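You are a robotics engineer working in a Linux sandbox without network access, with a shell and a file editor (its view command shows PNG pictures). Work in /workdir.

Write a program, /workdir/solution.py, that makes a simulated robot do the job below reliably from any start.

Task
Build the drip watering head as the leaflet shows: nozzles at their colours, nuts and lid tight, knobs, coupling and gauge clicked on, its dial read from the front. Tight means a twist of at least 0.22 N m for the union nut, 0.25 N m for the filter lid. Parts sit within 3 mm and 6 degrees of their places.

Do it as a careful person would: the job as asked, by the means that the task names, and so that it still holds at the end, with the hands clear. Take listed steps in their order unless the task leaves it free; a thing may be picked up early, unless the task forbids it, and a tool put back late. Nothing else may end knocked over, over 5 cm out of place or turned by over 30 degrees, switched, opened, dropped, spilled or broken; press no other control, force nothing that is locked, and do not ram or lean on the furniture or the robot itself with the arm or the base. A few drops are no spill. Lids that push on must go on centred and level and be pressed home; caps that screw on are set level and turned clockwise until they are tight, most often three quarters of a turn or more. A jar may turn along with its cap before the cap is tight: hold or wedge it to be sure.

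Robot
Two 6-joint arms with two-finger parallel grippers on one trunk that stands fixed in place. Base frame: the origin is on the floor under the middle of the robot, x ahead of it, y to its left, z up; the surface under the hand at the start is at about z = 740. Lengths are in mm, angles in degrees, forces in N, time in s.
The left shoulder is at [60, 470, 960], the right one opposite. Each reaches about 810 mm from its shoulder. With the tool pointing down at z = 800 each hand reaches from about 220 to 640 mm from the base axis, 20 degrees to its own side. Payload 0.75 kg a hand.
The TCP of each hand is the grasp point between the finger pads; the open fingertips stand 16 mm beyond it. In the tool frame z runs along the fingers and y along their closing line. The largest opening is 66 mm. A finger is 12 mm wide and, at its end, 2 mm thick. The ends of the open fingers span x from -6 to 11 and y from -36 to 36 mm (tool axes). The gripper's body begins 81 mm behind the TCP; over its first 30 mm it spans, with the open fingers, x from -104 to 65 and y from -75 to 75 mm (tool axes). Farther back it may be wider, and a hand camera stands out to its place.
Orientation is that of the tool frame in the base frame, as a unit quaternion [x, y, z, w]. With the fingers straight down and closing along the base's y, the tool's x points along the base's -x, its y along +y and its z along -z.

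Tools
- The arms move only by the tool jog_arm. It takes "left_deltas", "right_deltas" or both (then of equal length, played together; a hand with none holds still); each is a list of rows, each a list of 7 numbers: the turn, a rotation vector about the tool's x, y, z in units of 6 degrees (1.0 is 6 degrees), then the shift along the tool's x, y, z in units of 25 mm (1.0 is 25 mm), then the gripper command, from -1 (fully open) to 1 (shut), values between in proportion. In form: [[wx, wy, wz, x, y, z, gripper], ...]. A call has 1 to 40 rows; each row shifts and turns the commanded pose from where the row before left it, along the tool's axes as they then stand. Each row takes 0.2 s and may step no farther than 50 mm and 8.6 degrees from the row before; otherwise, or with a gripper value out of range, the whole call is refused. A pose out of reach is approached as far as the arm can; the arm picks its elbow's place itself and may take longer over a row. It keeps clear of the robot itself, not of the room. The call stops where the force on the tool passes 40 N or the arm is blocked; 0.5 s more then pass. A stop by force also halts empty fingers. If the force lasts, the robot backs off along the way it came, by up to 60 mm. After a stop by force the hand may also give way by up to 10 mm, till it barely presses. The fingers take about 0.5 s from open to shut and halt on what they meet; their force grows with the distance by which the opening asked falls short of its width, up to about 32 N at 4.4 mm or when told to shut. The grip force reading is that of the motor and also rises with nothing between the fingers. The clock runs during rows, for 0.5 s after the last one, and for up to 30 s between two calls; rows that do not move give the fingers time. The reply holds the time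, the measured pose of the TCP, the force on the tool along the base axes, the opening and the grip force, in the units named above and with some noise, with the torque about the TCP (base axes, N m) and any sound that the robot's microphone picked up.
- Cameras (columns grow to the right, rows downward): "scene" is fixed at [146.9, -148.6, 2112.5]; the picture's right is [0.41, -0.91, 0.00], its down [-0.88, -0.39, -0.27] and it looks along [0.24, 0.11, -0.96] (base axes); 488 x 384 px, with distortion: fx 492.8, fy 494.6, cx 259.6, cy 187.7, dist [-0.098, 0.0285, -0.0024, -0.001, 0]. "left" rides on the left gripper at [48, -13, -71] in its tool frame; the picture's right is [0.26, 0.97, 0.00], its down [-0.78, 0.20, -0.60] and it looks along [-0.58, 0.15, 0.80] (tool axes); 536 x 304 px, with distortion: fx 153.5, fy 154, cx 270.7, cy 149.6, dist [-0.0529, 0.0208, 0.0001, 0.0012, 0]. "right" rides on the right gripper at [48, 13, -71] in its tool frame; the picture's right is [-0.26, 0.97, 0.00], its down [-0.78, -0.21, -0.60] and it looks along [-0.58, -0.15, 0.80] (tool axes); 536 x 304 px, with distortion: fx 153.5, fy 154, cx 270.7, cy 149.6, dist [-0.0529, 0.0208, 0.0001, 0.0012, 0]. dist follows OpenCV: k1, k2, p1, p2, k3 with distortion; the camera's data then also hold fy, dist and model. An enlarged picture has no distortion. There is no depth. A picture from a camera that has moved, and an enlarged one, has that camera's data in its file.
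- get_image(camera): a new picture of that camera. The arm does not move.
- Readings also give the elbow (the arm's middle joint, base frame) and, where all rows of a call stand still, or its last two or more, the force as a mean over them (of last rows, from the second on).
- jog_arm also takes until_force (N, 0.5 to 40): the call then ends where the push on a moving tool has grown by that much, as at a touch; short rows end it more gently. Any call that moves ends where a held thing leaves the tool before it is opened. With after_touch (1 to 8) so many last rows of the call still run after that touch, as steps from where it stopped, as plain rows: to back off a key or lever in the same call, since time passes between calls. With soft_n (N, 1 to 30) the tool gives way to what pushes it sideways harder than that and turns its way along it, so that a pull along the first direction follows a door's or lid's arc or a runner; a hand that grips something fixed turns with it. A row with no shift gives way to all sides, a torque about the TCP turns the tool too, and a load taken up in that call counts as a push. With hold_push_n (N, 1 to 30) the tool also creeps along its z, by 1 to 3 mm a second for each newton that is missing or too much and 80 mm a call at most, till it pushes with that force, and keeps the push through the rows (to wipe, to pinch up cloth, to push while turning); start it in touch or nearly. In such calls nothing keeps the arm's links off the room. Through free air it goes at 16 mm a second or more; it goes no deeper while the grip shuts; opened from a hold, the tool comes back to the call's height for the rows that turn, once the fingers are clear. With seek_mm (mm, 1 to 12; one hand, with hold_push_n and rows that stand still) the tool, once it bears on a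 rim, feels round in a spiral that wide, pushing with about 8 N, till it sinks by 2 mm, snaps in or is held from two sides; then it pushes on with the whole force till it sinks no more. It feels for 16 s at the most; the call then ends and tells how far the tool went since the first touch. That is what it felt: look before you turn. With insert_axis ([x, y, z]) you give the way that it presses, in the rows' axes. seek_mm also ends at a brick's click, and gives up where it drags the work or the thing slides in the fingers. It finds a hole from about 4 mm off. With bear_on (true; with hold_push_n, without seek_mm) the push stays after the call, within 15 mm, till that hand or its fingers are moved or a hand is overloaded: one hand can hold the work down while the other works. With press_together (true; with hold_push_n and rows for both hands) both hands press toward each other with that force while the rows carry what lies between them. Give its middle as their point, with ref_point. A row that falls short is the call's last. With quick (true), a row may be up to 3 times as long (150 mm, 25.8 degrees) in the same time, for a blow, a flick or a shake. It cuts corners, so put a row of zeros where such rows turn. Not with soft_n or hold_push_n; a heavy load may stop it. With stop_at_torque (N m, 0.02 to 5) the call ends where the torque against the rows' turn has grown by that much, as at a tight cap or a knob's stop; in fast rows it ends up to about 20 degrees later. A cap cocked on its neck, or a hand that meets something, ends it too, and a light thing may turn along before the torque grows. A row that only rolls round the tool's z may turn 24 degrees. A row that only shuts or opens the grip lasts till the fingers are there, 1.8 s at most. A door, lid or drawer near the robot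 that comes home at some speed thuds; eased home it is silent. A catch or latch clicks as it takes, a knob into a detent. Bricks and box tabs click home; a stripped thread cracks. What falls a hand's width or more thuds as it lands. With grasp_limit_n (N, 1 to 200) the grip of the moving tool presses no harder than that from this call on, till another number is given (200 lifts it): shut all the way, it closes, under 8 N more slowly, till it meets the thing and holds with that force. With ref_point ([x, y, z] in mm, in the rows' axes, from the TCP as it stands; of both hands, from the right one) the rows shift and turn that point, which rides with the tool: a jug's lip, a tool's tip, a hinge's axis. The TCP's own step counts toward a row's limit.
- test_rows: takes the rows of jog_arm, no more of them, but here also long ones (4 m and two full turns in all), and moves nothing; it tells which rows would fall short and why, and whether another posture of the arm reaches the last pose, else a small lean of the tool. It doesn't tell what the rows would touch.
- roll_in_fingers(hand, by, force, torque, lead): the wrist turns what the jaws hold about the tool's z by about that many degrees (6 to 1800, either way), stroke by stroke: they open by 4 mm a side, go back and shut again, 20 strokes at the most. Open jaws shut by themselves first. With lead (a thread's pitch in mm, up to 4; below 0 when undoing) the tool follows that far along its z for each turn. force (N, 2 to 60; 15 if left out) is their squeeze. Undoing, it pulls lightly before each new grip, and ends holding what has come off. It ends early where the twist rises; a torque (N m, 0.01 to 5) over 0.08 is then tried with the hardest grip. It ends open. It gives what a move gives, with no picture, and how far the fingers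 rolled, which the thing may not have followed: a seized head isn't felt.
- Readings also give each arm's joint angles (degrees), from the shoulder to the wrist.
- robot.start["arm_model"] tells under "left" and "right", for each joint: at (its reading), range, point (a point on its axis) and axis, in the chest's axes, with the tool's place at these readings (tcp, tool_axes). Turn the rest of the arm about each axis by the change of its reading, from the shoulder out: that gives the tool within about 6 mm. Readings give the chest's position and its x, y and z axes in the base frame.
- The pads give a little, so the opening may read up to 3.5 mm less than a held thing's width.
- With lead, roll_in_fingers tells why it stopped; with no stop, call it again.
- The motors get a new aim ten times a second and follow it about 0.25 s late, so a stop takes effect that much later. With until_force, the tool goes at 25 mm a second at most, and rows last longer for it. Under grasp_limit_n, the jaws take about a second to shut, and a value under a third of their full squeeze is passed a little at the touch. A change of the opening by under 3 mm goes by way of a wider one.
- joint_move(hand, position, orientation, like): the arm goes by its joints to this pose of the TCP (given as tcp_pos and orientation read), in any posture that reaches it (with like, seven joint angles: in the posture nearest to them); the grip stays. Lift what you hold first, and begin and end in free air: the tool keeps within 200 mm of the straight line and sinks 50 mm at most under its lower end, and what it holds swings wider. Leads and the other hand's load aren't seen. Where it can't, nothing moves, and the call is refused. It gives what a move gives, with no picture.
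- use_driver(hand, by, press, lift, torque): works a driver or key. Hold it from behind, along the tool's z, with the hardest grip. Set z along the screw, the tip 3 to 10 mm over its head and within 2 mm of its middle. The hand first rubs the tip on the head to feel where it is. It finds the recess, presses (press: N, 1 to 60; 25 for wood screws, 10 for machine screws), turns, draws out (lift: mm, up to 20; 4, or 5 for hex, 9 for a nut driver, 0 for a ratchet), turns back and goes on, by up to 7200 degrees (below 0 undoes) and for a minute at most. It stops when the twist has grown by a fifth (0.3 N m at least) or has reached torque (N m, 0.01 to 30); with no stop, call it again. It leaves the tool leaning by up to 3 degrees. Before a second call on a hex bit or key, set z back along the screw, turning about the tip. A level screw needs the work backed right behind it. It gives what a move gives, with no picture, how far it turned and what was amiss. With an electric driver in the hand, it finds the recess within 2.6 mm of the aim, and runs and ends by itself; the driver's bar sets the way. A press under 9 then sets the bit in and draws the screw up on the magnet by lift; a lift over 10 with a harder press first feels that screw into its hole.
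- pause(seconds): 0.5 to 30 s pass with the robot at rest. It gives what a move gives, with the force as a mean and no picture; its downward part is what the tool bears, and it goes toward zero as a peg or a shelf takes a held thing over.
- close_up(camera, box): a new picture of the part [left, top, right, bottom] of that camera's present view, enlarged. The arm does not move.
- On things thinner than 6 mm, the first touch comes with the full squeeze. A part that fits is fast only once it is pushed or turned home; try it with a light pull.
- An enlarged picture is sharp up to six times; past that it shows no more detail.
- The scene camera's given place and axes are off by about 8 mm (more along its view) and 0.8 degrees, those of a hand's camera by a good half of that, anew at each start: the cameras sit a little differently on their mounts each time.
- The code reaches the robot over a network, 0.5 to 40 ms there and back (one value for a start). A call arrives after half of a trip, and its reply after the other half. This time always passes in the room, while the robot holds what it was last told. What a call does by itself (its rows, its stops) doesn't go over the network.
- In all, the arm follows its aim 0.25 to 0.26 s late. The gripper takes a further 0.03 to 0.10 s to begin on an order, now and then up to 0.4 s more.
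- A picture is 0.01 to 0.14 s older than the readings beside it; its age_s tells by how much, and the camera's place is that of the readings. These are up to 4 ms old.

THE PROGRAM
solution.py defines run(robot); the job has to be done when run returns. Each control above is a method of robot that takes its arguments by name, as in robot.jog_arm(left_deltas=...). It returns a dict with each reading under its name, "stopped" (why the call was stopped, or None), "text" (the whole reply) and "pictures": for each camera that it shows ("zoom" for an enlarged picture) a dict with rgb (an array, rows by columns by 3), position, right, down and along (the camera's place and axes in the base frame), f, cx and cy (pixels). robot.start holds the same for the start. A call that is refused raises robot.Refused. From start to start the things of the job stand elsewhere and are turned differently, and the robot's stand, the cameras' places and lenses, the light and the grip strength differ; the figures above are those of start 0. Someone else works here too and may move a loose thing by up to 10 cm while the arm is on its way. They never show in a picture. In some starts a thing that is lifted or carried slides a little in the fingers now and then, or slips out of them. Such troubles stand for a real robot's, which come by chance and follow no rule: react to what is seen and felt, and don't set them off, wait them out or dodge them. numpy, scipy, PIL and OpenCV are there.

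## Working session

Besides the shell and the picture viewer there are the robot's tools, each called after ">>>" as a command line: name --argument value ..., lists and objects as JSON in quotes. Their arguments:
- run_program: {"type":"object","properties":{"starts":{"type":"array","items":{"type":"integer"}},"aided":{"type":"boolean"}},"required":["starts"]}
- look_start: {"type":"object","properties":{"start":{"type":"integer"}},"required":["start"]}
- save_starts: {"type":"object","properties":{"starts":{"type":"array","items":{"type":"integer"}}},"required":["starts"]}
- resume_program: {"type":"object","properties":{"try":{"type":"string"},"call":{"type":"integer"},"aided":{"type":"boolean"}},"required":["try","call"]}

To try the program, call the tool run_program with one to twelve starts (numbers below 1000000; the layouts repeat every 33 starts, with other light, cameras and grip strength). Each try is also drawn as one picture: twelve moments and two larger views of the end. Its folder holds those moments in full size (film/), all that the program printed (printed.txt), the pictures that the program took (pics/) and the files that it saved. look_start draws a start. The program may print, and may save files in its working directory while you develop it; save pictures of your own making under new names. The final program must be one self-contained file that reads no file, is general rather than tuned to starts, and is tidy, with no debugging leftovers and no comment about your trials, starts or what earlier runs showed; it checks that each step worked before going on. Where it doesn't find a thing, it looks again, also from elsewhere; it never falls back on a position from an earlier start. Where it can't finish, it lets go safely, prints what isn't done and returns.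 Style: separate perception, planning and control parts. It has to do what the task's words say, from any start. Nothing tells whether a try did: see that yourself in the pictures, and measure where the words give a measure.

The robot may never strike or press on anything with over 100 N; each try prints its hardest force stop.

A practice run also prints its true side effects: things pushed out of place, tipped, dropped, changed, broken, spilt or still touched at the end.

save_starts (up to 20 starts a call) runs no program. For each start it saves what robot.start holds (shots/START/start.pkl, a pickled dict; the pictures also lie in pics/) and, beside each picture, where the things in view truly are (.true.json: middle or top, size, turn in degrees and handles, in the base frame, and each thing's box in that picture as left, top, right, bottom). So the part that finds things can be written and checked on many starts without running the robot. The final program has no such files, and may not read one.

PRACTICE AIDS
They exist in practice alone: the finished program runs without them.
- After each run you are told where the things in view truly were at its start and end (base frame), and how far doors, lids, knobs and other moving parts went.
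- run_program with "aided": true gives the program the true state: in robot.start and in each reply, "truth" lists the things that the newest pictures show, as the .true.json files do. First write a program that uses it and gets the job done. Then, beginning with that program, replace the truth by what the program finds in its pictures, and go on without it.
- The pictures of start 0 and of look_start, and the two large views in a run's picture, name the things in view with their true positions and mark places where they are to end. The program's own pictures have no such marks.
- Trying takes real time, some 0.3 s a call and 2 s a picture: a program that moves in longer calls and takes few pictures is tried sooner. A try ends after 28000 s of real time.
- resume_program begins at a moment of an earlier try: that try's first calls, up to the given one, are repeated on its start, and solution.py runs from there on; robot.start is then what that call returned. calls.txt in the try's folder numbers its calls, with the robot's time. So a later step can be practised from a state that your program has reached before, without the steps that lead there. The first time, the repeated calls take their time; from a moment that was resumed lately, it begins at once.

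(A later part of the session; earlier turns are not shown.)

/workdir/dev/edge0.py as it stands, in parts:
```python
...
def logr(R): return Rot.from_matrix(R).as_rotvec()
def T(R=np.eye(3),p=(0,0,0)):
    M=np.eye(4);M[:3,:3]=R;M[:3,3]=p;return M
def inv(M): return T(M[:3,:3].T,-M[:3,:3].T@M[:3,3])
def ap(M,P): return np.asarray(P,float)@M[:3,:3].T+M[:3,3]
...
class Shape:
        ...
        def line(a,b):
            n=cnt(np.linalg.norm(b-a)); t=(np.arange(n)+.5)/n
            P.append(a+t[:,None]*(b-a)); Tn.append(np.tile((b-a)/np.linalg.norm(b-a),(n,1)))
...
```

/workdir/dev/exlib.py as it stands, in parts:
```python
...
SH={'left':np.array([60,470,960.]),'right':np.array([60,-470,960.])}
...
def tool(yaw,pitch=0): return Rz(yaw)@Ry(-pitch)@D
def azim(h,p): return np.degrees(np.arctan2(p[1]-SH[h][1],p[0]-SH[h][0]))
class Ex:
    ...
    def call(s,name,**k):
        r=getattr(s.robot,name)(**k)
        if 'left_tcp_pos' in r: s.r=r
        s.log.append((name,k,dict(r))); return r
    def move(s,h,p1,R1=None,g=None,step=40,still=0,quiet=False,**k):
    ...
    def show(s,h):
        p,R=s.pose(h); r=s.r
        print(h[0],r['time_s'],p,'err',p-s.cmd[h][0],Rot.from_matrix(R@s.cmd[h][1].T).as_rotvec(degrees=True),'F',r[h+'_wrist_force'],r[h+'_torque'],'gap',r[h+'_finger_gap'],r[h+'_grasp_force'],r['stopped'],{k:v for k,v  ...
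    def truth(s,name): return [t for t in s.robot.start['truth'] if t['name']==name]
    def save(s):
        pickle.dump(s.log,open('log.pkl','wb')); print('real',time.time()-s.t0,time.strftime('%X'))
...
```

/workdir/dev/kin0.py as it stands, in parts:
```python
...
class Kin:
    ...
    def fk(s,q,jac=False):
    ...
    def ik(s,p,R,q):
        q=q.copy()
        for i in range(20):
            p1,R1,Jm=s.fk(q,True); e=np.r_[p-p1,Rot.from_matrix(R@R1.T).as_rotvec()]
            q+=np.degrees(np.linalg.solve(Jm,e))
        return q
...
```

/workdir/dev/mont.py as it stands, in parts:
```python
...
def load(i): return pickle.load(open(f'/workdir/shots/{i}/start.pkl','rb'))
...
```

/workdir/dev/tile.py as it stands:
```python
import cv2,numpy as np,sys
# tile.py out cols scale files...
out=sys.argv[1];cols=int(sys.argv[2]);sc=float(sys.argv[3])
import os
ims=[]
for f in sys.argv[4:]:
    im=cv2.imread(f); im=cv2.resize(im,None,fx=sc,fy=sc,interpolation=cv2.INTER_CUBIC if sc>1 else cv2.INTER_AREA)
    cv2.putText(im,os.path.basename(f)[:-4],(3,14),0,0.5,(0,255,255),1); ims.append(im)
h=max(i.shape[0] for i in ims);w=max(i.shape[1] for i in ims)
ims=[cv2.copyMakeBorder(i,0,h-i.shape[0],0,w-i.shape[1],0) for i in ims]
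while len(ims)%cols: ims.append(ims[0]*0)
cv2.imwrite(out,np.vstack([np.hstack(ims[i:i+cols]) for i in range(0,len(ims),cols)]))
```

```bash
cd /workdir; export OMP_NUM_THREADS=1 OPENBLAS_NUM_THREADS=1; cat > dev/cal1.py <<'E'
import sys;sys.path.insert(0,'dev')
from edge0 import *
from kin0 import Kin,J
out=pickle.load(open('dev/cal.pkl','rb'))
def skew(v): return np.array([[0,-v[2],v[1]],[v[2],0,-v[0]],[-v[1],v[0],0]])
for s in(11,44,29):
  L=pickle.load(open(f'runs/007_start{s}/log.pkl','rb')); st=L[0][2]
  for mode in('off','flex','flex+back'):
    A=[];b=[];tags=[]
    for hi,h in enumerate(('left','right')):
        k=Kin(st,h); qp=None; bl=np.zeros(6)
        for o in out:
            if o['s']!=s or o['h']!=h: continue
            q=np.array(o['r'][h+'_joint angles'])[J]
            if qp is not None: bl=np.where(abs(q-qp)>0.25,np.sign(q-qp),bl)
            qp=q
            if o['q']<0.88: continue
            p,R,Jm=k.fk(q,True); tcp=np.array(o['r'][h+'_tcp_pos'])
            E=o['W']@inv(o['X'])@inv(o['cam']); y=np.r_[ap(E,tcp)-tcp,logr(E[:3,:3])]
            wr=p-200*R[:,2]; rad=lambda x,y: (x-y)[:2]@((wr-k.P[1])[:2]/np.linalg.norm((wr-k.P[1])[:2]))
            el=np.array(o['r'][h+'_elbow']); com=p-130*R[:,2]-15*R[:,0]
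            tq=lambda j,pts: sum(m*np.cross(x-pj[j],[0,0,-9.81e-3])@Jm[3:,j] for m,x in pts)
            pj={1:k.P[1],2:el,4:wr,3:wr}
            ms=[(0.9,(k.P[1]+el)/2+0.2*(el-k.P[1])),(0.9,(el+wr)/2),(0.9,com)]
            G=np.c_[Jm[:,1]*tq(1,ms),Jm[:,2]*tq(2,ms[1:]),Jm[:,3]*tq(3,ms[2:]),Jm[:,4]*tq(4,ms[2:])]
            c=o['cam'][:3,3]
            M=np.block([[R,skew(c-tcp)@R],[np.zeros((3,3)),R]])
            blk=np.c_[Jm*np.pi/180,M*[1,1,1,*[np.pi/180]*3],G*np.pi/180*(mode!='off'),Jm*bl*np.pi/180*(mode=='flex+back')]
            a=np.zeros((6,47)); a[:,22*hi:22*hi+22]=blk
            a[0,44]=a[1,45]=-1; a[:,46]=-np.r_[np.cross([0,0,1],tcp-o['W'][:3,3]),0,0,1]*np.pi/180
            w=np.array([1/.2]*3+[57/.08]*3); A.append(a*w[:,None]);b.append(y*w);tags.append(h)
    A=np.vstack(A);b=np.hstack(b); pr=np.r_[np.tile([3]*6+[4]*3+[.5]*3+[1]*4+[.5]*6,2),.4,.4,.4]
    W=np.ones(len(b))
    for it in range(5):
        x=np.linalg.solve(A.T@(A*W[:,None])+np.diag(1/pr**2),A.T@(b*W)); r=b-A@x; W=1/(1+(r/3)**2)
    r=r.reshape(-1,6)*([.2]*3+[.08]*3)
    print(s,mode,'res',np.median(abs(r),0)*1.48,x[44:])
    for hi in(0,1): print('   off',x[22*hi:22*hi+6],'cam',x[22*hi+6:22*hi+12],'flex',x[22*hi+12:22*hi+16],'back',x[22*hi+16:22*hi+22])
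E
time python3 dev/cal1.py
```

```text
11 off res [0.3  0.27 0.35 0.09 0.08 0.05] [1.88 0.18 0.44]
   off [-0.6  -0.43  0.44  1.53 -0.86  3.9 ] cam [-2.23 -4.38  4.39 -0.11  0.32 -0.04] flex [0. 0. 0. 0.] back [0. 0. 0. 0. 0. 0.]
   off [-0.49 -0.66  1.02  1.9  -1.64  2.07] cam [ 1.09 -2.88 -0.36 -0.31 -0.11  0.1 ] flex [0. 0. 0. 0.] back [0. 0. 0. 0. 0. 0.]
11 flex res [0.29 0.24 0.32 0.08 0.07 0.04] [1.55 0.48 0.46]
   off [-0.59 -0.8  -0.14  1.48 -1.03  3.93] cam [-2.3  -4.39  5.23 -0.05  0.41 -0.05] flex [ 0.02  0.2  -0.43  0.89] back [0. 0. 0. 0. 0. 0.]
   off [-0.44 -0.17 -1.17  1.92 -1.64  2.09] cam [ 1.09 -2.98  0.04 -0.28 -0.03  0.11] flex [-0.06  0.54 -0.57 -0.19] back [0. 0. 0. 0. 0. 0.]
11 flex+back res [0.29 0.24 0.3  0.09 0.07 0.05] [1.63 0.46 0.47]
   off [-0.59 -0.72 -0.04  1.49 -1.    3.93] cam [-2.33 -4.39  5.3  -0.05  0.4  -0.05] flex [ 0.01  0.17 -0.35  0.92] back [-0.    0.01 -0.    0.01 -0.    0.  ]
   off [-0.45 -0.16 -0.97  1.93 -1.63  2.08] cam [ 1.06 -2.98 -0.02 -0.28 -0.05  0.11] flex [-0.06  0.49 -0.54 -0.18] back [-0.    0.   -0.01  0.01 -0.   -0.  ]
44 off res [0.4  0.28 0.38 0.09 0.1  0.05] [ 2.52 -0.09  0.38]
   off [-0.55 -0.39  0.43  1.54 -0.81  3.93] cam [-1.05  1.31  2.53 -0.51  0.29 -0.08] flex [0. 0. 0. 0.] back [0. 0. 0. 0. 0. 0.]
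   off [-0.56 -0.79  1.27  1.86 -1.76  2.19] cam [ 7.85  1.77 -8.   -0.11 -0.53  0.06] flex [0. 0. 0. 0.] back [0. 0. 0. 0. 0. 0.]
44 flex res [0.33 0.28 0.37 0.09 0.11 0.04] [2.16 0.15 0.4 ]
   off [-0.54 -0.77 -0.08  1.51 -0.92  3.97] cam [-1.16  1.32  3.61 -0.46  0.36 -0.09] flex [ 0.02  0.17 -0.28  0.81] back [0. 0. 0. 0. 0. 0.]
   off [-0.51 -0.17 -1.38  1.88 -1.72  2.22] cam [ 7.84  1.6  -7.76 -0.07 -0.45  0.06] flex [-0.07  0.66 -0.55 -0.4 ] back [0. 0. 0. 0. 0. 0.]
44 flex+back res [0.33 0.24 0.33 0.09 0.12 0.04] [2.19 0.13 0.41]
   off [-0.54 -0.72  0.06  1.51 -0.9   3.99] cam [-1.25  1.34  3.66 -0.47  0.34 -0.08] flex [ 0.01  0.13 -0.02  0.89] back [-0.    0.01  0.    0.02  0.02 -0.02]
   off [-0.51 -0.28 -1.17  1.88 -1.73  2.2 ] cam [ 7.83  1.58 -7.84 -0.07 -0.46  0.06] flex [-0.06  0.61 -0.53 -0.4 ] back [-0.   -0.01 -0.02 -0.01 -0.    0.  ]
29 off res [0.23 0.27 0.4  0.09 0.11 0.05] [ 1.63  3.77 -0.04]
   off [ 1.76  0.42 -0.09 -5.88 -0.64 -3.76] cam [ 1.84 -3.14 -1.45 -0.3  -0.23  0.21] flex [0. 0. 0. 0.] back [0. 0. 0. 0. 0. 0.]
   off [-0.36 -0.74  0.3   2.65 -1.53 -3.78] cam [ 4.54 -1.65  2.03 -0.45  0.04 -0.06] flex [0. 0. 0. 0.] back [0. 0. 0. 0. 0. 0.]
29 flex res [0.25 0.22 0.34 0.08 0.1  0.05] [ 1.58  3.7  -0.04]
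   off [ 1.77  1.31 -1.82 -5.84 -0.8  -3.74] cam [ 2.03 -3.04 -2.71 -0.34 -0.16  0.22] flex [-0.08  0.46 -0.65 -0.6 ] back [0. 0. 0. 0. 0. 0.]
   off [-0.35 -0.66 -1.16  2.65 -1.66 -3.78] cam [ 4.52 -1.71  2.36 -0.45  0.1  -0.06] flex [-0.02  0.39 -0.35  0.28] back [0. 0. 0. 0. 0. 0.]
29 flex+back res [0.31 0.22 0.34 0.08 0.11 0.05] [ 1.51  3.4  -0.05]
   off [ 1.79  1.43 -1.91 -5.8  -0.77 -3.76] cam [ 1.84 -3.05 -2.81 -0.37 -0.19  0.21] flex [-0.09  0.47 -0.35 -0.62] back [-0.01  0.01  0.01  0.02  0.01 -0.01]
   off [-0.38 -0.61 -1.23  2.71 -1.68 -3.78] cam [ 4.71 -1.67  2.57 -0.42  0.11 -0.08] flex [-0.03  0.42 -0.55  0.36] back [0.02 0.01 0.02 0.03 0.01 0.04]
real	0m0.732s
user	0m0.623s
sys	0m0.078s
```

```bash
cd /workdir
cat > dev/ex3.py <<'E'
def run(robot):
    e=Ex(robot); K={h:Kin(robot.start,h) for h in SH}
    P={'left':[500,230,860],'right':[400,-200,860]}
    for h in SH:
        e.move(h,np.r_[P[h][:2],950],tool(azim(h,P[h])),quiet=True); e.move(h,P[h],quiet=True,still=2)
    q={h:K[h].ik(*e.cmd[h],np.array(e.r[h+'_joint angles'])[J]) for h in SH}; q0={h:q[h].copy() for h in SH}
    rng=np.random.default_rng(0); rec=[]
    for i in range(150):
        n=rng.choice([1,3,6]); still=rng.choice([0,0,3]); k={}
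        for h in SH:
            dq=rng.choice([-1,1],6)*np.exp(rng.uniform(np.log(.15),np.log(2.5),6))*(rng.random(6)>.15); dq=np.where(abs(q[h]+dq-q0[h])>3,-dq,dq)
            rows=[]
            for j in range(1,n+1):
                p,R=K[h].fk(q[h]+dq*j/n); p0,R0=e.cmd[h]
                rows.append(list(Rot.from_matrix(R0.T@R).as_rotvec(degrees=True)/6)+list(R0.T@(p-p0)/25)+[-1]); e.cmd[h]=(p,R)
            q[h]=q[h]+dq; k[h+'_deltas']=rows+[[0]*6+[-1]]*still
        try: r=e.call('jog_arm',**k)
        except robot.Refused as x: print(x); break
        rec.append((n,still,{h:q[h].copy() for h in SH},r))
    pickle.dump(rec,open('rec.pkl','wb'))
    for h in SH: e.move(h,[300,np.sign(SH[h][1])*300,900],tool(0,-10),quiet=True)
    for g in(-1,-.5,0,.4,.7,1):
        e.call('jog_arm',left_deltas=[[0]*6+[g]]*3,right_deltas=[[0]*6+[g]]*3); print(g,[(e.r[h+'_finger_gap'],e.r[h+'_grasp_force']) for h in SH],e.r['time_s'])
        for h in SH:
            e.call('close_up',camera=h,box=[170,80,370,200]);e.call('close_up',camera=h,box=[0,0,536,304])
    e.save()
E
(cat dev/exlib.py; sed '/^if __name__/,$d' dev/kin0.py; cat dev/ex3.py) > solution.py
```

```text
(no output)
```

>>> run_program --starts '[11,29]'

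```text
start 11: the program ran to its end; ended at 235 s after 186 calls; force stops 0; side effects: none; picture: runs/008_start11/film.png
truly, at the start (base frame, mm): manifold plate middle [394.0, 100.0, 779.0], turned -94.0 degrees; rubber seal middle [440.0, 455.0, 757.0], turned -91.0 degrees; red nozzle middle [504.0, 384.0, 771.0], turned -91.0 degrees; rubber seal middle [439.0, 385.0, 757.0], turned -91.0 degrees; blue nozzle middle [504.0, 314.0, 771.0], turned -91.0 degrees; rubber seal middle [439.0, 315.0, 757.0], turned -91.0 degrees; yellow nozzle middle [505.0, 454.0, 771.0], turned -91.0 degrees; filter screen middle [599.0, 183.0, 764.0], turned 169.0 degrees; filter gasket middle [430.0, -209.0, 757.0], turned -87.0 degrees; union nut middle [575.0, 459.0, 756.0], turned -91.0 degrees; valve knob middle [643.0, 453.0, 758.0], turned -91.0 degrees; union nut middle [574.0, 384.0, 756.0], turned -91.0 degrees; valve knob middle [650.0, 395.0, 758.0], turned -117.0 degrees; union nut middle [574.0, 309.0, 756.0], turned -91.0 degrees; valve knob middle [660.0, 308.0, 758.0], turned 141.0 degrees; filter lid middle [514.0, -114.0, 763.0], turned -87.0 degrees
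truly, at the end (base frame, mm): manifold plate middle [394.0, 100.0, 779.0], turned -94.0 degrees; rubber seal middle [440.0, 455.0, 757.0], turned -91.0 degrees; red nozzle middle [504.0, 384.0, 771.0], turned -91.0 degrees; rubber seal middle [439.0, 385.0, 757.0], turned -91.0 degrees; blue nozzle middle [504.0, 314.0, 771.0], turned -91.0 degrees; rubber seal middle [439.0, 315.0, 757.0], turned -91.0 degrees; yellow nozzle middle [505.0, 454.0, 771.0], turned -91.0 degrees; filter screen middle [599.0, 183.0, 764.0], turned 169.0 degrees; filter gasket middle [430.0, -209.0, 757.0], turned -87.0 degrees; union nut middle [575.0, 459.0, 756.0], turned -91.0 degrees; valve knob middle [643.0, 453.0, 758.0], turned -91.0 degrees; union nut middle [574.0, 384.0, 756.0], turned -91.0 degrees; valve knob middle [650.0, 395.0, 758.0], turned -117.0 degrees; union nut middle [574.0, 309.0, 756.0], turned -91.0 degrees; valve knob middle [660.0, 308.0, 758.0], turned 141.0 degrees; filter lid middle [514.0, -114.0, 763.0], turned -87.0 degrees
-1 [(66.1, 0.2), (66.1, 0.0)] 227.4
-0.5 [(49.9, 0.0), (49.9, 0.0)] 228.8
0 [(33.1, 0.1), (33.1, 0.0)] 230.3
0.4 [(20.0, 0.2), (20.0, 0.0)] 231.7
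0.7 [(9.9, 0.1), (9.9, 0.1)] 233.1
1 [(0.0, 18.3), (0.0, 18.2)] 234.5
real 191.26641058921814 12:27:30

start 29: the program ran to its end; ended at 236 s after 186 calls; force stops 0; side effects: none; picture: runs/008_start29/film.png
truly, at the start (base frame, mm): manifold plate middle [400.0, -3.0, 779.0], turned -83.0 degrees; rubber seal middle [490.0, 350.0, 757.0], turned -90.0 degrees; red nozzle middle [555.0, 280.0, 771.0], turned -90.0 degrees; rubber seal middle [490.0, 280.0, 757.0], turned -90.0 degrees; blue nozzle middle [555.0, 210.0, 771.0], turned -90.0 degrees; rubber seal middle [490.0, 210.0, 757.0], turned -90.0 degrees; yellow nozzle middle [555.0, 350.0, 771.0], turned -90.0 degrees; filter screen middle [586.0, 37.0, 764.0], turned 50.0 degrees; filter gasket middle [505.0, -310.0, 757.0], turned -90.0 degrees; union nut middle [625.0, 355.0, 756.0], turned -90.0 degrees; valve knob middle [686.0, 369.0, 758.0], turned 11.0 degrees; union nut middle [625.0, 280.0, 756.0], turned -90.0 degrees; valve knob middle [704.0, 270.0, 758.0], turned 34.0 degrees; union nut middle [624.0, 222.0, 756.0], turned 78.0 degrees; valve knob middle [693.0, 210.0, 758.0], turned -90.0 degrees; filter lid middle [595.0, -220.0, 763.0], turned -90.0 degrees
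truly, at the end (base frame, mm): manifold plate middle [400.0, -3.0, 779.0], turned -83.0 degrees; rubber seal middle [490.0, 350.0, 757.0], turned -90.0 degrees; red nozzle middle [555.0, 280.0, 771.0], turned -90.0 degrees; rubber seal middle [490.0, 280.0, 757.0], turned -90.0 degrees; blue nozzle middle [555.0, 210.0, 771.0], turned -90.0 degrees; rubber seal middle [490.0, 210.0, 757.0], turned -90.0 degrees; yellow nozzle middle [555.0, 350.0, 771.0], turned -90.0 degrees; filter screen middle [586.0, 37.0, 764.0], turned 50.0 degrees; filter gasket middle [505.0, -310.0, 757.0], turned -90.0 degrees; union nut middle [625.0, 355.0, 756.0], turned -90.0 degrees; valve knob middle [686.0, 369.0, 758.0], turned 11.0 degrees; union nut middle [625.0, 280.0, 756.0], turned -90.0 degrees; valve knob middle [704.0, 270.0, 758.0], turned 34.0 degrees; union nut middle [624.0, 222.0, 756.0], turned 78.0 degrees; valve knob middle [693.0, 210.0, 758.0], turned -90.0 degrees; filter lid middle [595.0, -220.0, 763.0], turned -90.0 degrees
-1 [(66.0, 0.1), (66.0, 0.1)] 228.5
-0.5 [(50.2, 0.0), (50.2, 0.1)] 230.0
0 [(33.0, 0.2), (33.0, 0.1)] 231.4
0.4 [(20.1, 0.1), (20.1, 0.0)] 232.9
0.7 [(9.9, 0.1), (9.9, 0.0)] 234.2
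1 [(0.0, 25.6), (0.0, 26.3)] 235.5
real 185.0250105857849 12:27:25
```

```bash
cd /workdir; export OMP_NUM_THREADS=1 OPENBLAS_NUM_THREADS=1; cat > dev/fr1.py <<'E'
import sys;sys.path.insert(0,'dev')
from edge0 import *
from kin0 import Kin,J
def fuse(k,r,h):
    q=np.array(r[h+'_joint angles'])[J]; p,R,Jm=k.fk(q,True)
    e=np.r_[(np.array(r[h+'_tcp_pos'])-p)/.1,logr(Rot.from_quat(r[h+'_orientation']).as_matrix()@R.T)/.001]
    A=Jm*np.pi/180/np.array([.1]*3+[.001]*3)[:,None]
    return q+np.linalg.solve(A.T@A+np.eye(6)/.04**2,A.T@e)
if __name__=='__main__':
  rows=[]
  for s in(11,29):
    st=pickle.load(open(f'runs/008_start{s}/log.pkl','rb'))[0][2]; rec=pickle.load(open(f'runs/008_start{s}/rec.pkl','rb'))
    for h in('left','right'):
        k=Kin(st,h); C=np.array([r[2][h] for r in rec]); Q=np.array([fuse(k,r[3],h) for r in rec]); n=np.array([r[0] for r in rec])[1:]; still=np.array([r[1] for r in rec])[1:]
        print(s,h,Q.mean(0)); ims=[]
        for j in range(6):
            x=(C[1:,j]-Q[:-1,j]); y=Q[1:,j]-Q[:-1,j]; e=Q[1:,j]-C[1:,j]
            up=y>.15;dn=y<-.15
            print('  j',j,'up e %.2f sd %.2f  down e %.2f sd %.2f'%(e[up].mean(),e[up].std(),e[dn].mean(),e[dn].std()))
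            im=np.full((300,320,3),255,np.uint8); cv2.line(im,(160,0),(160,300),(200,200,200));
            for g in(-1,-.5,0,.5,1,1.5,2): cv2.line(im,(0,int(190-g*90)),(320,int(190-g*90)),(200,200,200) if g else (0,0,0))
            for a,b,nn,ss in zip(x,e,n,still): cv2.circle(im,(int(160+a*50),int(190-b*90)),2,{1:(0,0,255),3:(0,160,0),6:(255,0,0)}[nn],-1 if ss else 1)
            ims.append(im)
        rows.append(np.hstack(ims))
  cv2.imwrite('dev/t.png',np.vstack(rows))
E
python3 dev/fr1.py
```

```text
11 left [28.35 35.87 76.14 -0.12 68.43 -0.21]
  j 0 up e -0.04 sd 0.10  down e 0.21 sd 0.14
  j 1 up e -0.47 sd 0.19  down e 1.22 sd 0.16
  j 2 up e -0.40 sd 0.25  down e 0.30 sd 0.21
  j 3 up e -0.10 sd 0.15  down e 0.16 sd 0.19
  j 4 up e 0.18 sd 0.21  down e 0.43 sd 0.26
  j 5 up e 0.12 sd 0.19  down e 0.34 sd 0.22
11 right [38.9  24.35 96.8   0.87 59.54 -0.03]
  j 0 up e -0.11 sd 0.11  down e 0.12 sd 0.11
  j 1 up e -0.44 sd 0.21  down e 0.98 sd 0.20
  j 2 up e -0.05 sd 0.23  down e 0.52 sd 0.21
  j 3 up e 0.33 sd 0.17  down e 0.62 sd 0.15
  j 4 up e -0.39 sd 0.22  down e -0.09 sd 0.23
  j 5 up e -0.30 sd 0.27  down e -0.08 sd 0.24
29 left [28.32 35.77 76.14  0.19 68.43 -0.29]
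  j 0 up e -0.08 sd 0.09  down e 0.15 sd 0.11
  j 1 up e -0.54 sd 0.21  down e 1.08 sd 0.22
  j 2 up e -0.33 sd 0.25  down e 0.19 sd 0.24
  j 3 up e 0.27 sd 0.16  down e 0.45 sd 0.15
  j 4 up e 0.20 sd 0.21  down e 0.43 sd 0.21
  j 5 up e -0.02 sd 0.20  down e 0.29 sd 0.16
29 right [38.86 24.42 96.64  0.72 59.71  0.02]
  j 0 up e -0.13 sd 0.10  down e 0.07 sd 0.13
  j 1 up e -0.37 sd 0.16  down e 1.11 sd 0.11
  j 2 up e -0.26 sd 0.20  down e 0.38 sd 0.21
  j 3 up e 0.16 sd 0.19  down e 0.49 sd 0.14
  j 4 up e -0.19 sd 0.22  down e 0.01 sd 0.24
  j 5 up e -0.19 sd 0.20  down e -0.10 sd 0.20
```

View /workdir/dev/t.png

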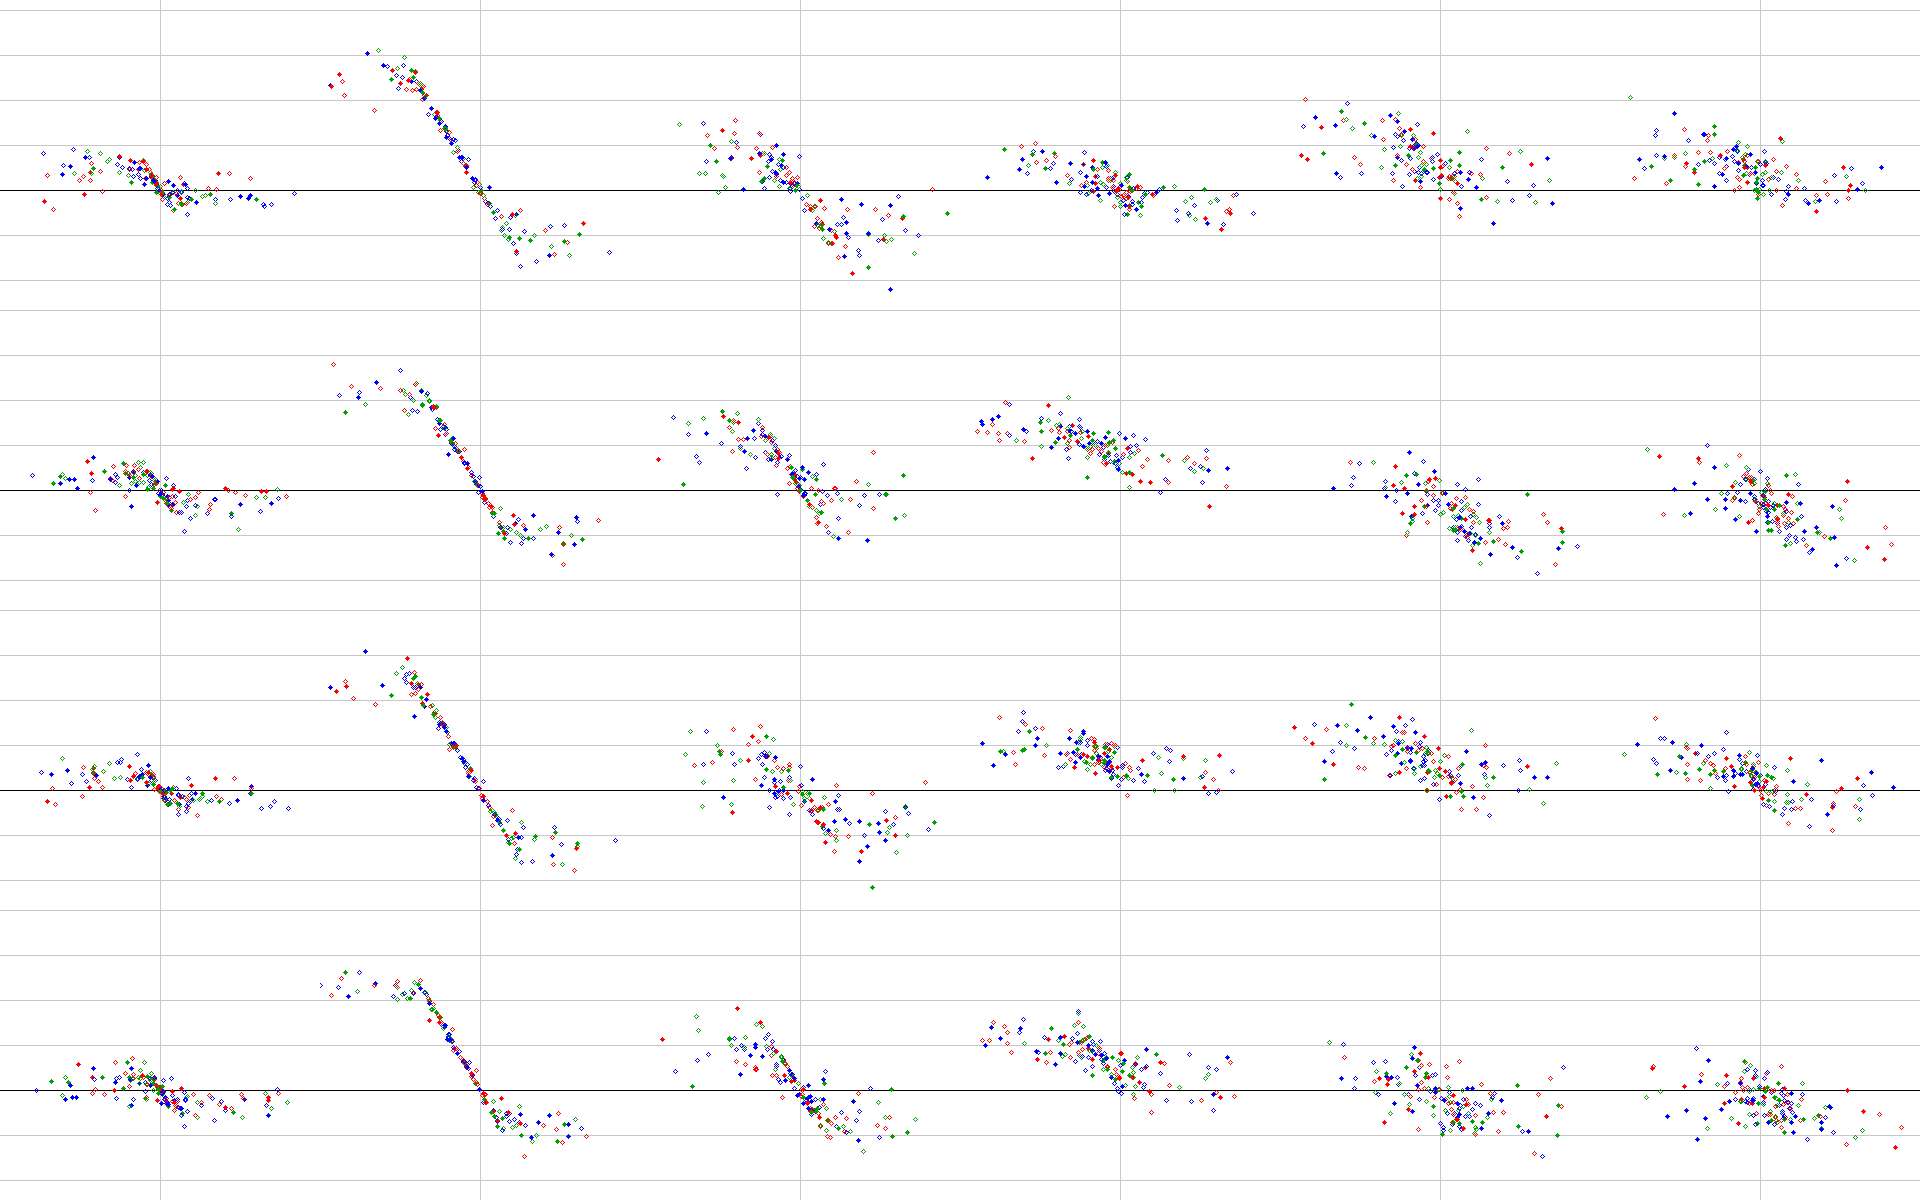

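```bash
cd /workdir; export OMP_NUM_THREADS=1 OPENBLAS_NUM_THREADS=1; cat > dev/fr2.py <<'E'
import sys;sys.path.insert(0,'dev')
from fr1 import *
rows=[]
for s,h in((11,'left'),(29,'right')):
    st=pickle.load(open(f'runs/008_start{s}/log.pkl','rb'))[0][2]; rec=pickle.load(open(f'runs/008_start{s}/rec.pkl','rb'))
    k=Kin(st,h); C=np.array([r[2][h] for r in rec]); Q=np.array([fuse(k,r[3],h) for r in rec]); ims=[];ims2=[]
    dq=np.diff(Q,axis=0); e=(Q-C)[1:]; res=np.full(e.shape,np.nan)
    for j in range(6):
        for m in(dq[:,j]>.15,dq[:,j]<-.15): res[m,j]=e[m,j]-e[m,j].mean()
        for lst,x in((ims,(Q[1:,j]-Q[:,j].mean())*50+160),(ims2,np.arange(149)*2+10)):
            im=np.full((240,320,3),255,np.uint8);cv2.line(im,(0,120),(320,120),(0,0,0));cv2.line(im,(0,0),(0,240),(0,0,0))
            for a,b,d in zip(x,res[:,j],dq[:,j]):
                if np.isfinite(b): cv2.circle(im,(int(a),int(120-b*180)),2,(0,0,255) if d>0 else (255,0,0),-1)
            lst.append(im)
    rows+=[np.hstack(ims),np.hstack(ims2)]
    r0=np.nan_to_num(res); print(np.corrcoef(r0.T)); print('auto',[(r0[1:,j]@r0[:-1,j])/(r0[:,j]@r0[:,j]) for j in range(6)])
    dc=np.diff(C,axis=0)
    for j in range(6):
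        m=np.isfinite(res[:,j]); A=np.c_[dc,np.sign(dq),np.ones(149)][m]; x=np.linalg.lstsq(A,e[m,j],rcond=None)[0]; print(j,x,np.std(e[m,j]-A@x))
cv2.imwrite('dev/t.png',np.vstack(rows))
E
python3 dev/fr2.py
```

```text
[[ 1.    0.14 -0.12 -0.35  0.01  0.22]
 [ 0.14  1.   -0.31 -0.1   0.13  0.13]
 [-0.12 -0.31  1.    0.2  -0.35 -0.24]
 [-0.35 -0.1   0.2   1.    0.04 -0.3 ]
 [ 0.01  0.13 -0.35  0.04  1.    0.08]
 [ 0.22  0.13 -0.24 -0.3   0.08  1.  ]]
auto [np.float64(0.093052085191112), np.float64(0.062047056847311745), np.float64(0.018488067369871214), np.float64(0.06298740219482127), np.float64(0.06823370971992147), np.float64(0.03552335349701236)]
0 [ 0.01  0.02 -0.01  0.03 -0.02  0.01 -0.14 -0.01  0.02 -0.04  0.    0.01  0.09] 0.11129839317782508
1 [ 0.03 -0.08 -0.01 -0.03 -0.05  0.05  0.01 -0.76  0.02  0.04 -0.01 -0.03  0.38] 0.14754091678290607
2 [-0.07  0.03 -0.04 -0.04  0.06  0.    0.01 -0.   -0.31  0.03  0.    0.01 -0.04] 0.20762182065851306
3 [ 0.   -0.    0.01 -0.15  0.02  0.   -0.02  0.01 -0.02  0.01 -0.   -0.01  0.04] 0.12740310470066823
4 [ 0.02 -0.04 -0.01 -0.01 -0.12  0.01 -0.01  0.02 -0.01  0.02 -0.03  0.03  0.31] 0.20747478701473968
5 [ 0.02  0.   -0.04  0.07  0.01 -0.12  0.03  0.02  0.03 -0.06  0.01  0.    0.22] 0.17054334792894438
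[[ 1.   -0.01 -0.22 -0.39  0.13  0.58]
 [-0.01  1.   -0.3  -0.05  0.19  0.16]
 [-0.22 -0.3   1.    0.09 -0.39 -0.23]
 [-0.39 -0.05  0.09  1.    0.03 -0.46]
 [ 0.13  0.19 -0.39  0.03  1.    0.07]
 [ 0.58  0.16 -0.23 -0.46  0.07  1.  ]]
auto [np.float64(0.28740328021006295), np.float64(-0.05268023940197611), np.float64(0.242672015738558), np.float64(-0.006436498790746626), np.float64(0.23911488976159576), np.float64(0.24594833992583523)]
0 [ 0.02 -0.02  0.    0.04  0.   -0.05 -0.14  0.01  0.   -0.03  0.01  0.04 -0.04] 0.10425700174780185
1 [-0.02 -0.09  0.02  0.01 -0.03  0.07  0.05 -0.63 -0.02 -0.03  0.02 -0.01  0.36] 0.10299501827456857
2 [ 0.06  0.03 -0.05 -0.   -0.   -0.09 -0.08 -0.04 -0.29  0.    0.    0.02  0.06] 0.18515868641523373
3 [-0.02 -0.    0.02 -0.1  -0.01  0.05 -0.01 -0.01 -0.01 -0.06 -0.02 -0.03  0.33] 0.1389336283058211
4 [ 0.01 -0.05 -0.03  0.01 -0.11  0.02 -0.01  0.03 -0.    0.01 -0.03  0.01 -0.09] 0.21633553534631408
5 [ 0.02 -0.01 -0.02  0.02  0.   -0.11  0.03 -0.01  0.01 -0.01  0.02  0.03 -0.15] 0.17334885183159518
```

View /workdir/dev/t.png

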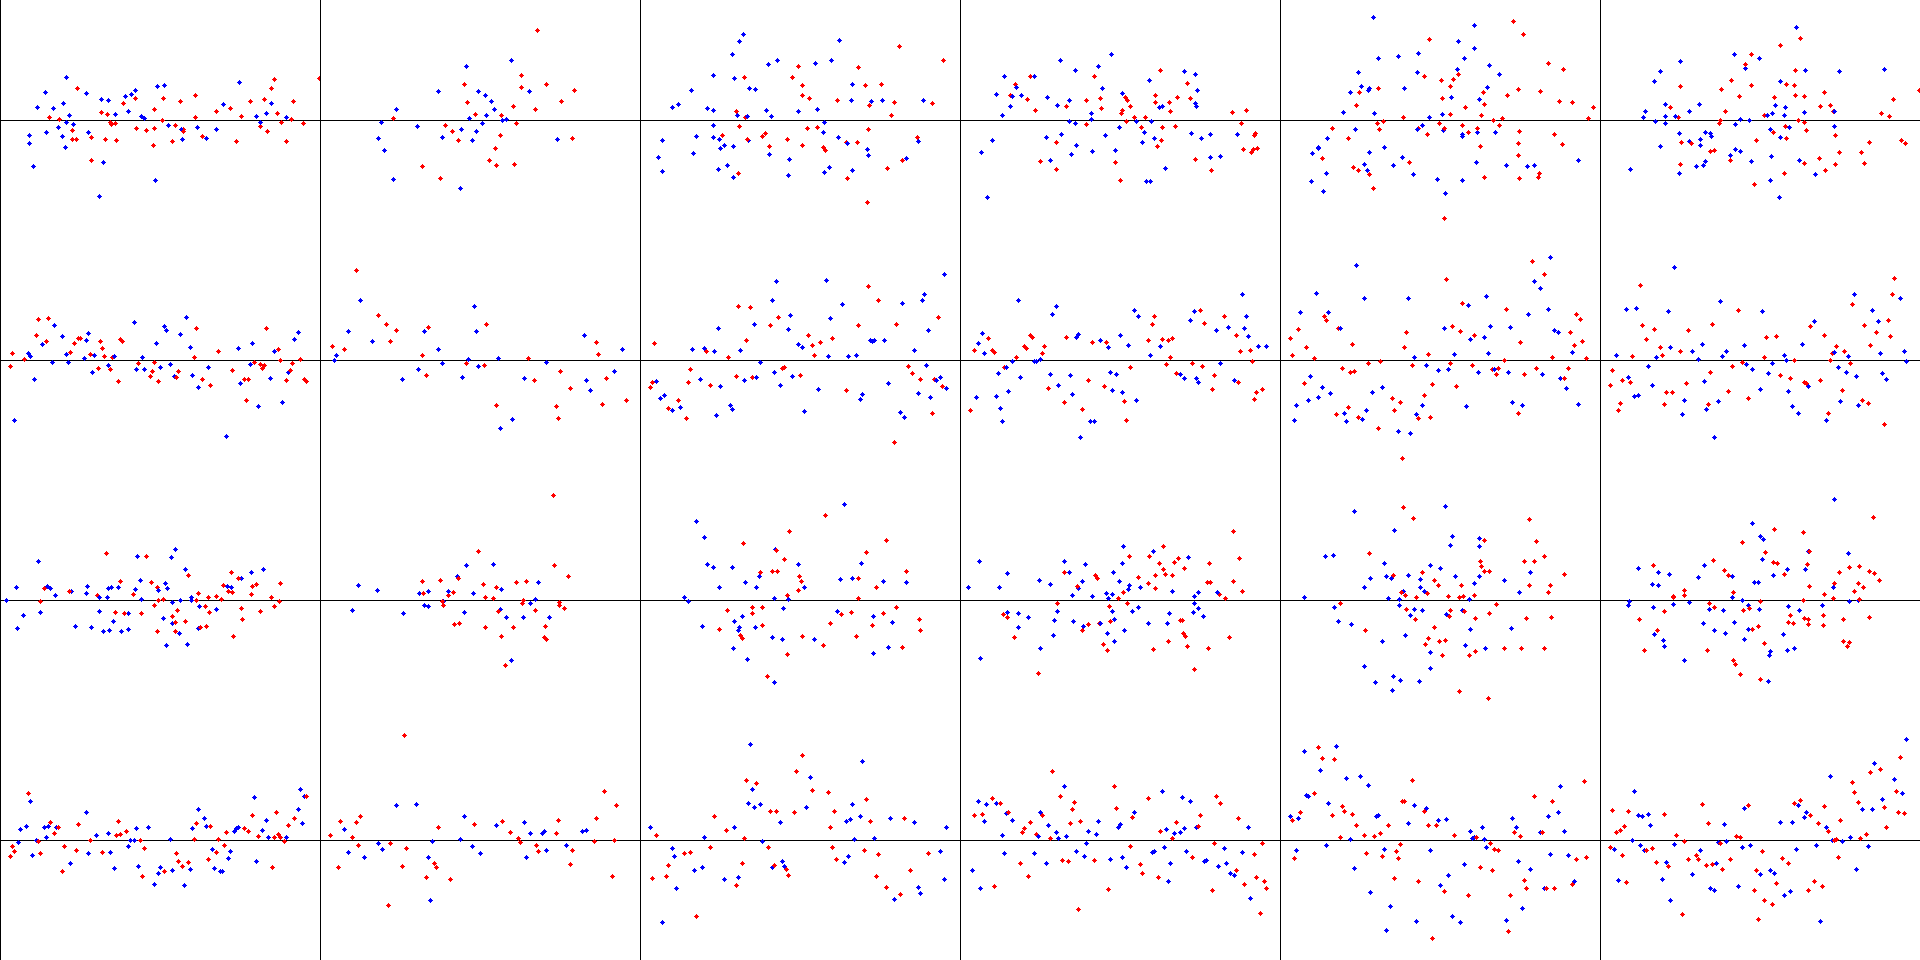

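```bash
cd /workdir; cat > dev/ex4.py <<'E'
def run(robot):
    e=Ex(robot)
    P={'left':[540,470,900],'right':[540,-470,900]}
    for h in SH:
        e.move(h,np.r_[P[h][:2],1000],tool(0),quiet=True); e.move(h,P[h],quiet=True,still=2)
    rec=[]
    for d,n in(([0,0,0],10),([0,0,-.5],20),([.5,0,0],20),([0,.5,0],20),([0,-.5,0],20),([0,0,-2],15),([0,0,0],10)):
      for i in range(n):
        k={}
        for h,m in(('left',1),('right',4)):
            p0,R0=e.cmd[h]; k[h+'_deltas']=[[0,0,0]+list(R0.T@d/25/m)+[-1]]*m+[[0]*6+[-1]]*(4-m); e.cmd[h]=(p0+d,R0)
        r=e.call('jog_arm',**k); rec.append((d,dict(e.cmd),r))
    pickle.dump(rec,open('rec.pkl','wb'))
    e.save()
E
(cat dev/exlib.py; sed '/^if __name__/,$d' dev/kin0.py; cat dev/ex4.py) > solution.py; cat > dev/fr3.py <<'E'
import sys,glob;sys.path.insert(0,'dev')
from fr1 import *
d=sorted(glob.glob('runs/009*'))[0]
st=pickle.load(open(d+'/log.pkl','rb'))[0][2]; rec=pickle.load(open(d+'/rec.pkl','rb'))
def plot(Y,sc,lab):
    im=np.full((260,950,3),255,np.uint8);cv2.line(im,(0,130),(950,130),(0,0,0));cv2.putText(im,lab,(5,15),0,.5,(0,0,0))
    for x in np.cumsum([10,20,20,20,20,15]): cv2.line(im,(x*8,0),(x*8,260),(200,200,200))
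    for g in(-2,-1,1,2):cv2.line(im,(0,130+g*50),(950,130+g*50),(220,220,220))
    for y,c in zip(Y.T,[(0,0,255),(0,160,0),(255,0,0)]): cv2.polylines(im,[np.c_[np.arange(len(y))*8+4,130-y/sc*50].astype(np.int32)],False,c,1,cv2.LINE_AA)
    return im
cols=[]
for h in('left','right'):
    k=Kin(st,h); Q=np.array([fuse(k,r[2],h) for r in rec]); C=np.array([k.ik(*r[1][h],q) for r,q in zip(rec,Q)])
    P=np.array([r[2][h+'_tcp_pos']-r[1][h][0] for r in rec]); F=np.array([r[2][h+'_wrist_force'] for r in rec])
    cols.append(np.vstack([plot(P-P[0],2,'pos err 2mm'),plot((Q-C)[:,:3],.5,'e 0-2 .5deg'),plot((Q-C)[:,3:],.5,'e 3-5'),plot(F,5,'F 5N')]))
cv2.imwrite('dev/t.png',np.hstack(cols))
E
python3 dev/tile.py dev/t2.png 4 0.9 $(ls runs/008_start11/pics/*zoom.png | sed -n '1,4p;9,12p;17,24p')
```

```text
(no output)
```

>>> run_program --starts '[0]' --aided true

```text
start 0: the program ran to its end; ended at 160 s after 119 calls; force stops 0; side effects: none; picture: runs/009_start0/film.png
truly, at the start (base frame, mm): manifold plate middle [572.0, 48.0, 779.0], turned -92.0 degrees; rubber seal middle [440.0, 400.0, 757.0], turned -90.0 degrees; red nozzle middle [505.0, 330.0, 771.0], turned -90.0 degrees; rubber seal middle [440.0, 330.0, 757.0], turned -90.0 degrees; blue nozzle middle [505.0, 260.0, 771.0], turned -90.0 degrees; rubber seal middle [440.0, 260.0, 757.0], turned -90.0 degrees; yellow nozzle middle [505.0, 400.0, 771.0], turned -90.0 degrees; filter screen middle [617.0, -327.0, 772.0], turned -9.0 degrees; filter gasket middle [442.0, -257.0, 757.0], turned -91.0 degrees; union nut middle [575.0, 405.0, 756.0], turned -90.0 degrees; valve knob middle [643.0, 400.0, 758.0], turned -90.0 degrees; union nut middle [575.0, 330.0, 756.0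], turned -90.0 degrees; valve knob middle [643.0, 330.0, 758.0], turned -90.0 degrees; union nut middle [575.0, 255.0, 756.0], turned -90.0 degrees; valve knob middle [655.0, 245.0, 758.0], turned 162.0 degrees; filter lid middle [534.0, -168.0, 763.0], turned -91.0 degrees
truly, at the end (base frame, mm): manifold plate middle [572.0, 48.0, 779.0], turned -92.0 degrees; rubber seal middle [440.0, 400.0, 757.0], turned -90.0 degrees; red nozzle middle [505.0, 330.0, 771.0], turned -90.0 degrees; rubber seal middle [440.0, 330.0, 757.0], turned -90.0 degrees; blue nozzle middle [505.0, 260.0, 771.0], turned -90.0 degrees; rubber seal middle [440.0, 260.0, 757.0], turned -90.0 degrees; yellow nozzle middle [505.0, 400.0, 771.0], turned -90.0 degrees; filter screen middle [617.0, -327.0, 772.0], turned -9.0 degrees; filter gasket middle [442.0, -257.0, 757.0], turned -91.0 degrees; union nut middle [575.0, 405.0, 756.0], turned -90.0 degrees; valve knob middle [643.0, 400.0, 758.0], turned -90.0 degrees; union nut middle [575.0, 330.0, 756.0], turned -90.0 degrees; valve knob middle [643.0, 330.0, 758.0], turned -90.0 degrees; union nut middle [575.0, 255.0, 756.0], turned -90.0 degrees; valve knob middle [655.0, 245.0, 758.0], turned 162.0 degrees; filter lid middle [534.0, -168.0, 763.0], turned -91.0 degrees
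real 108.26157975196838 12:31:44
```

```bash
cd /workdir; python3 dev/fr3.py
```

```text
(no output)
```

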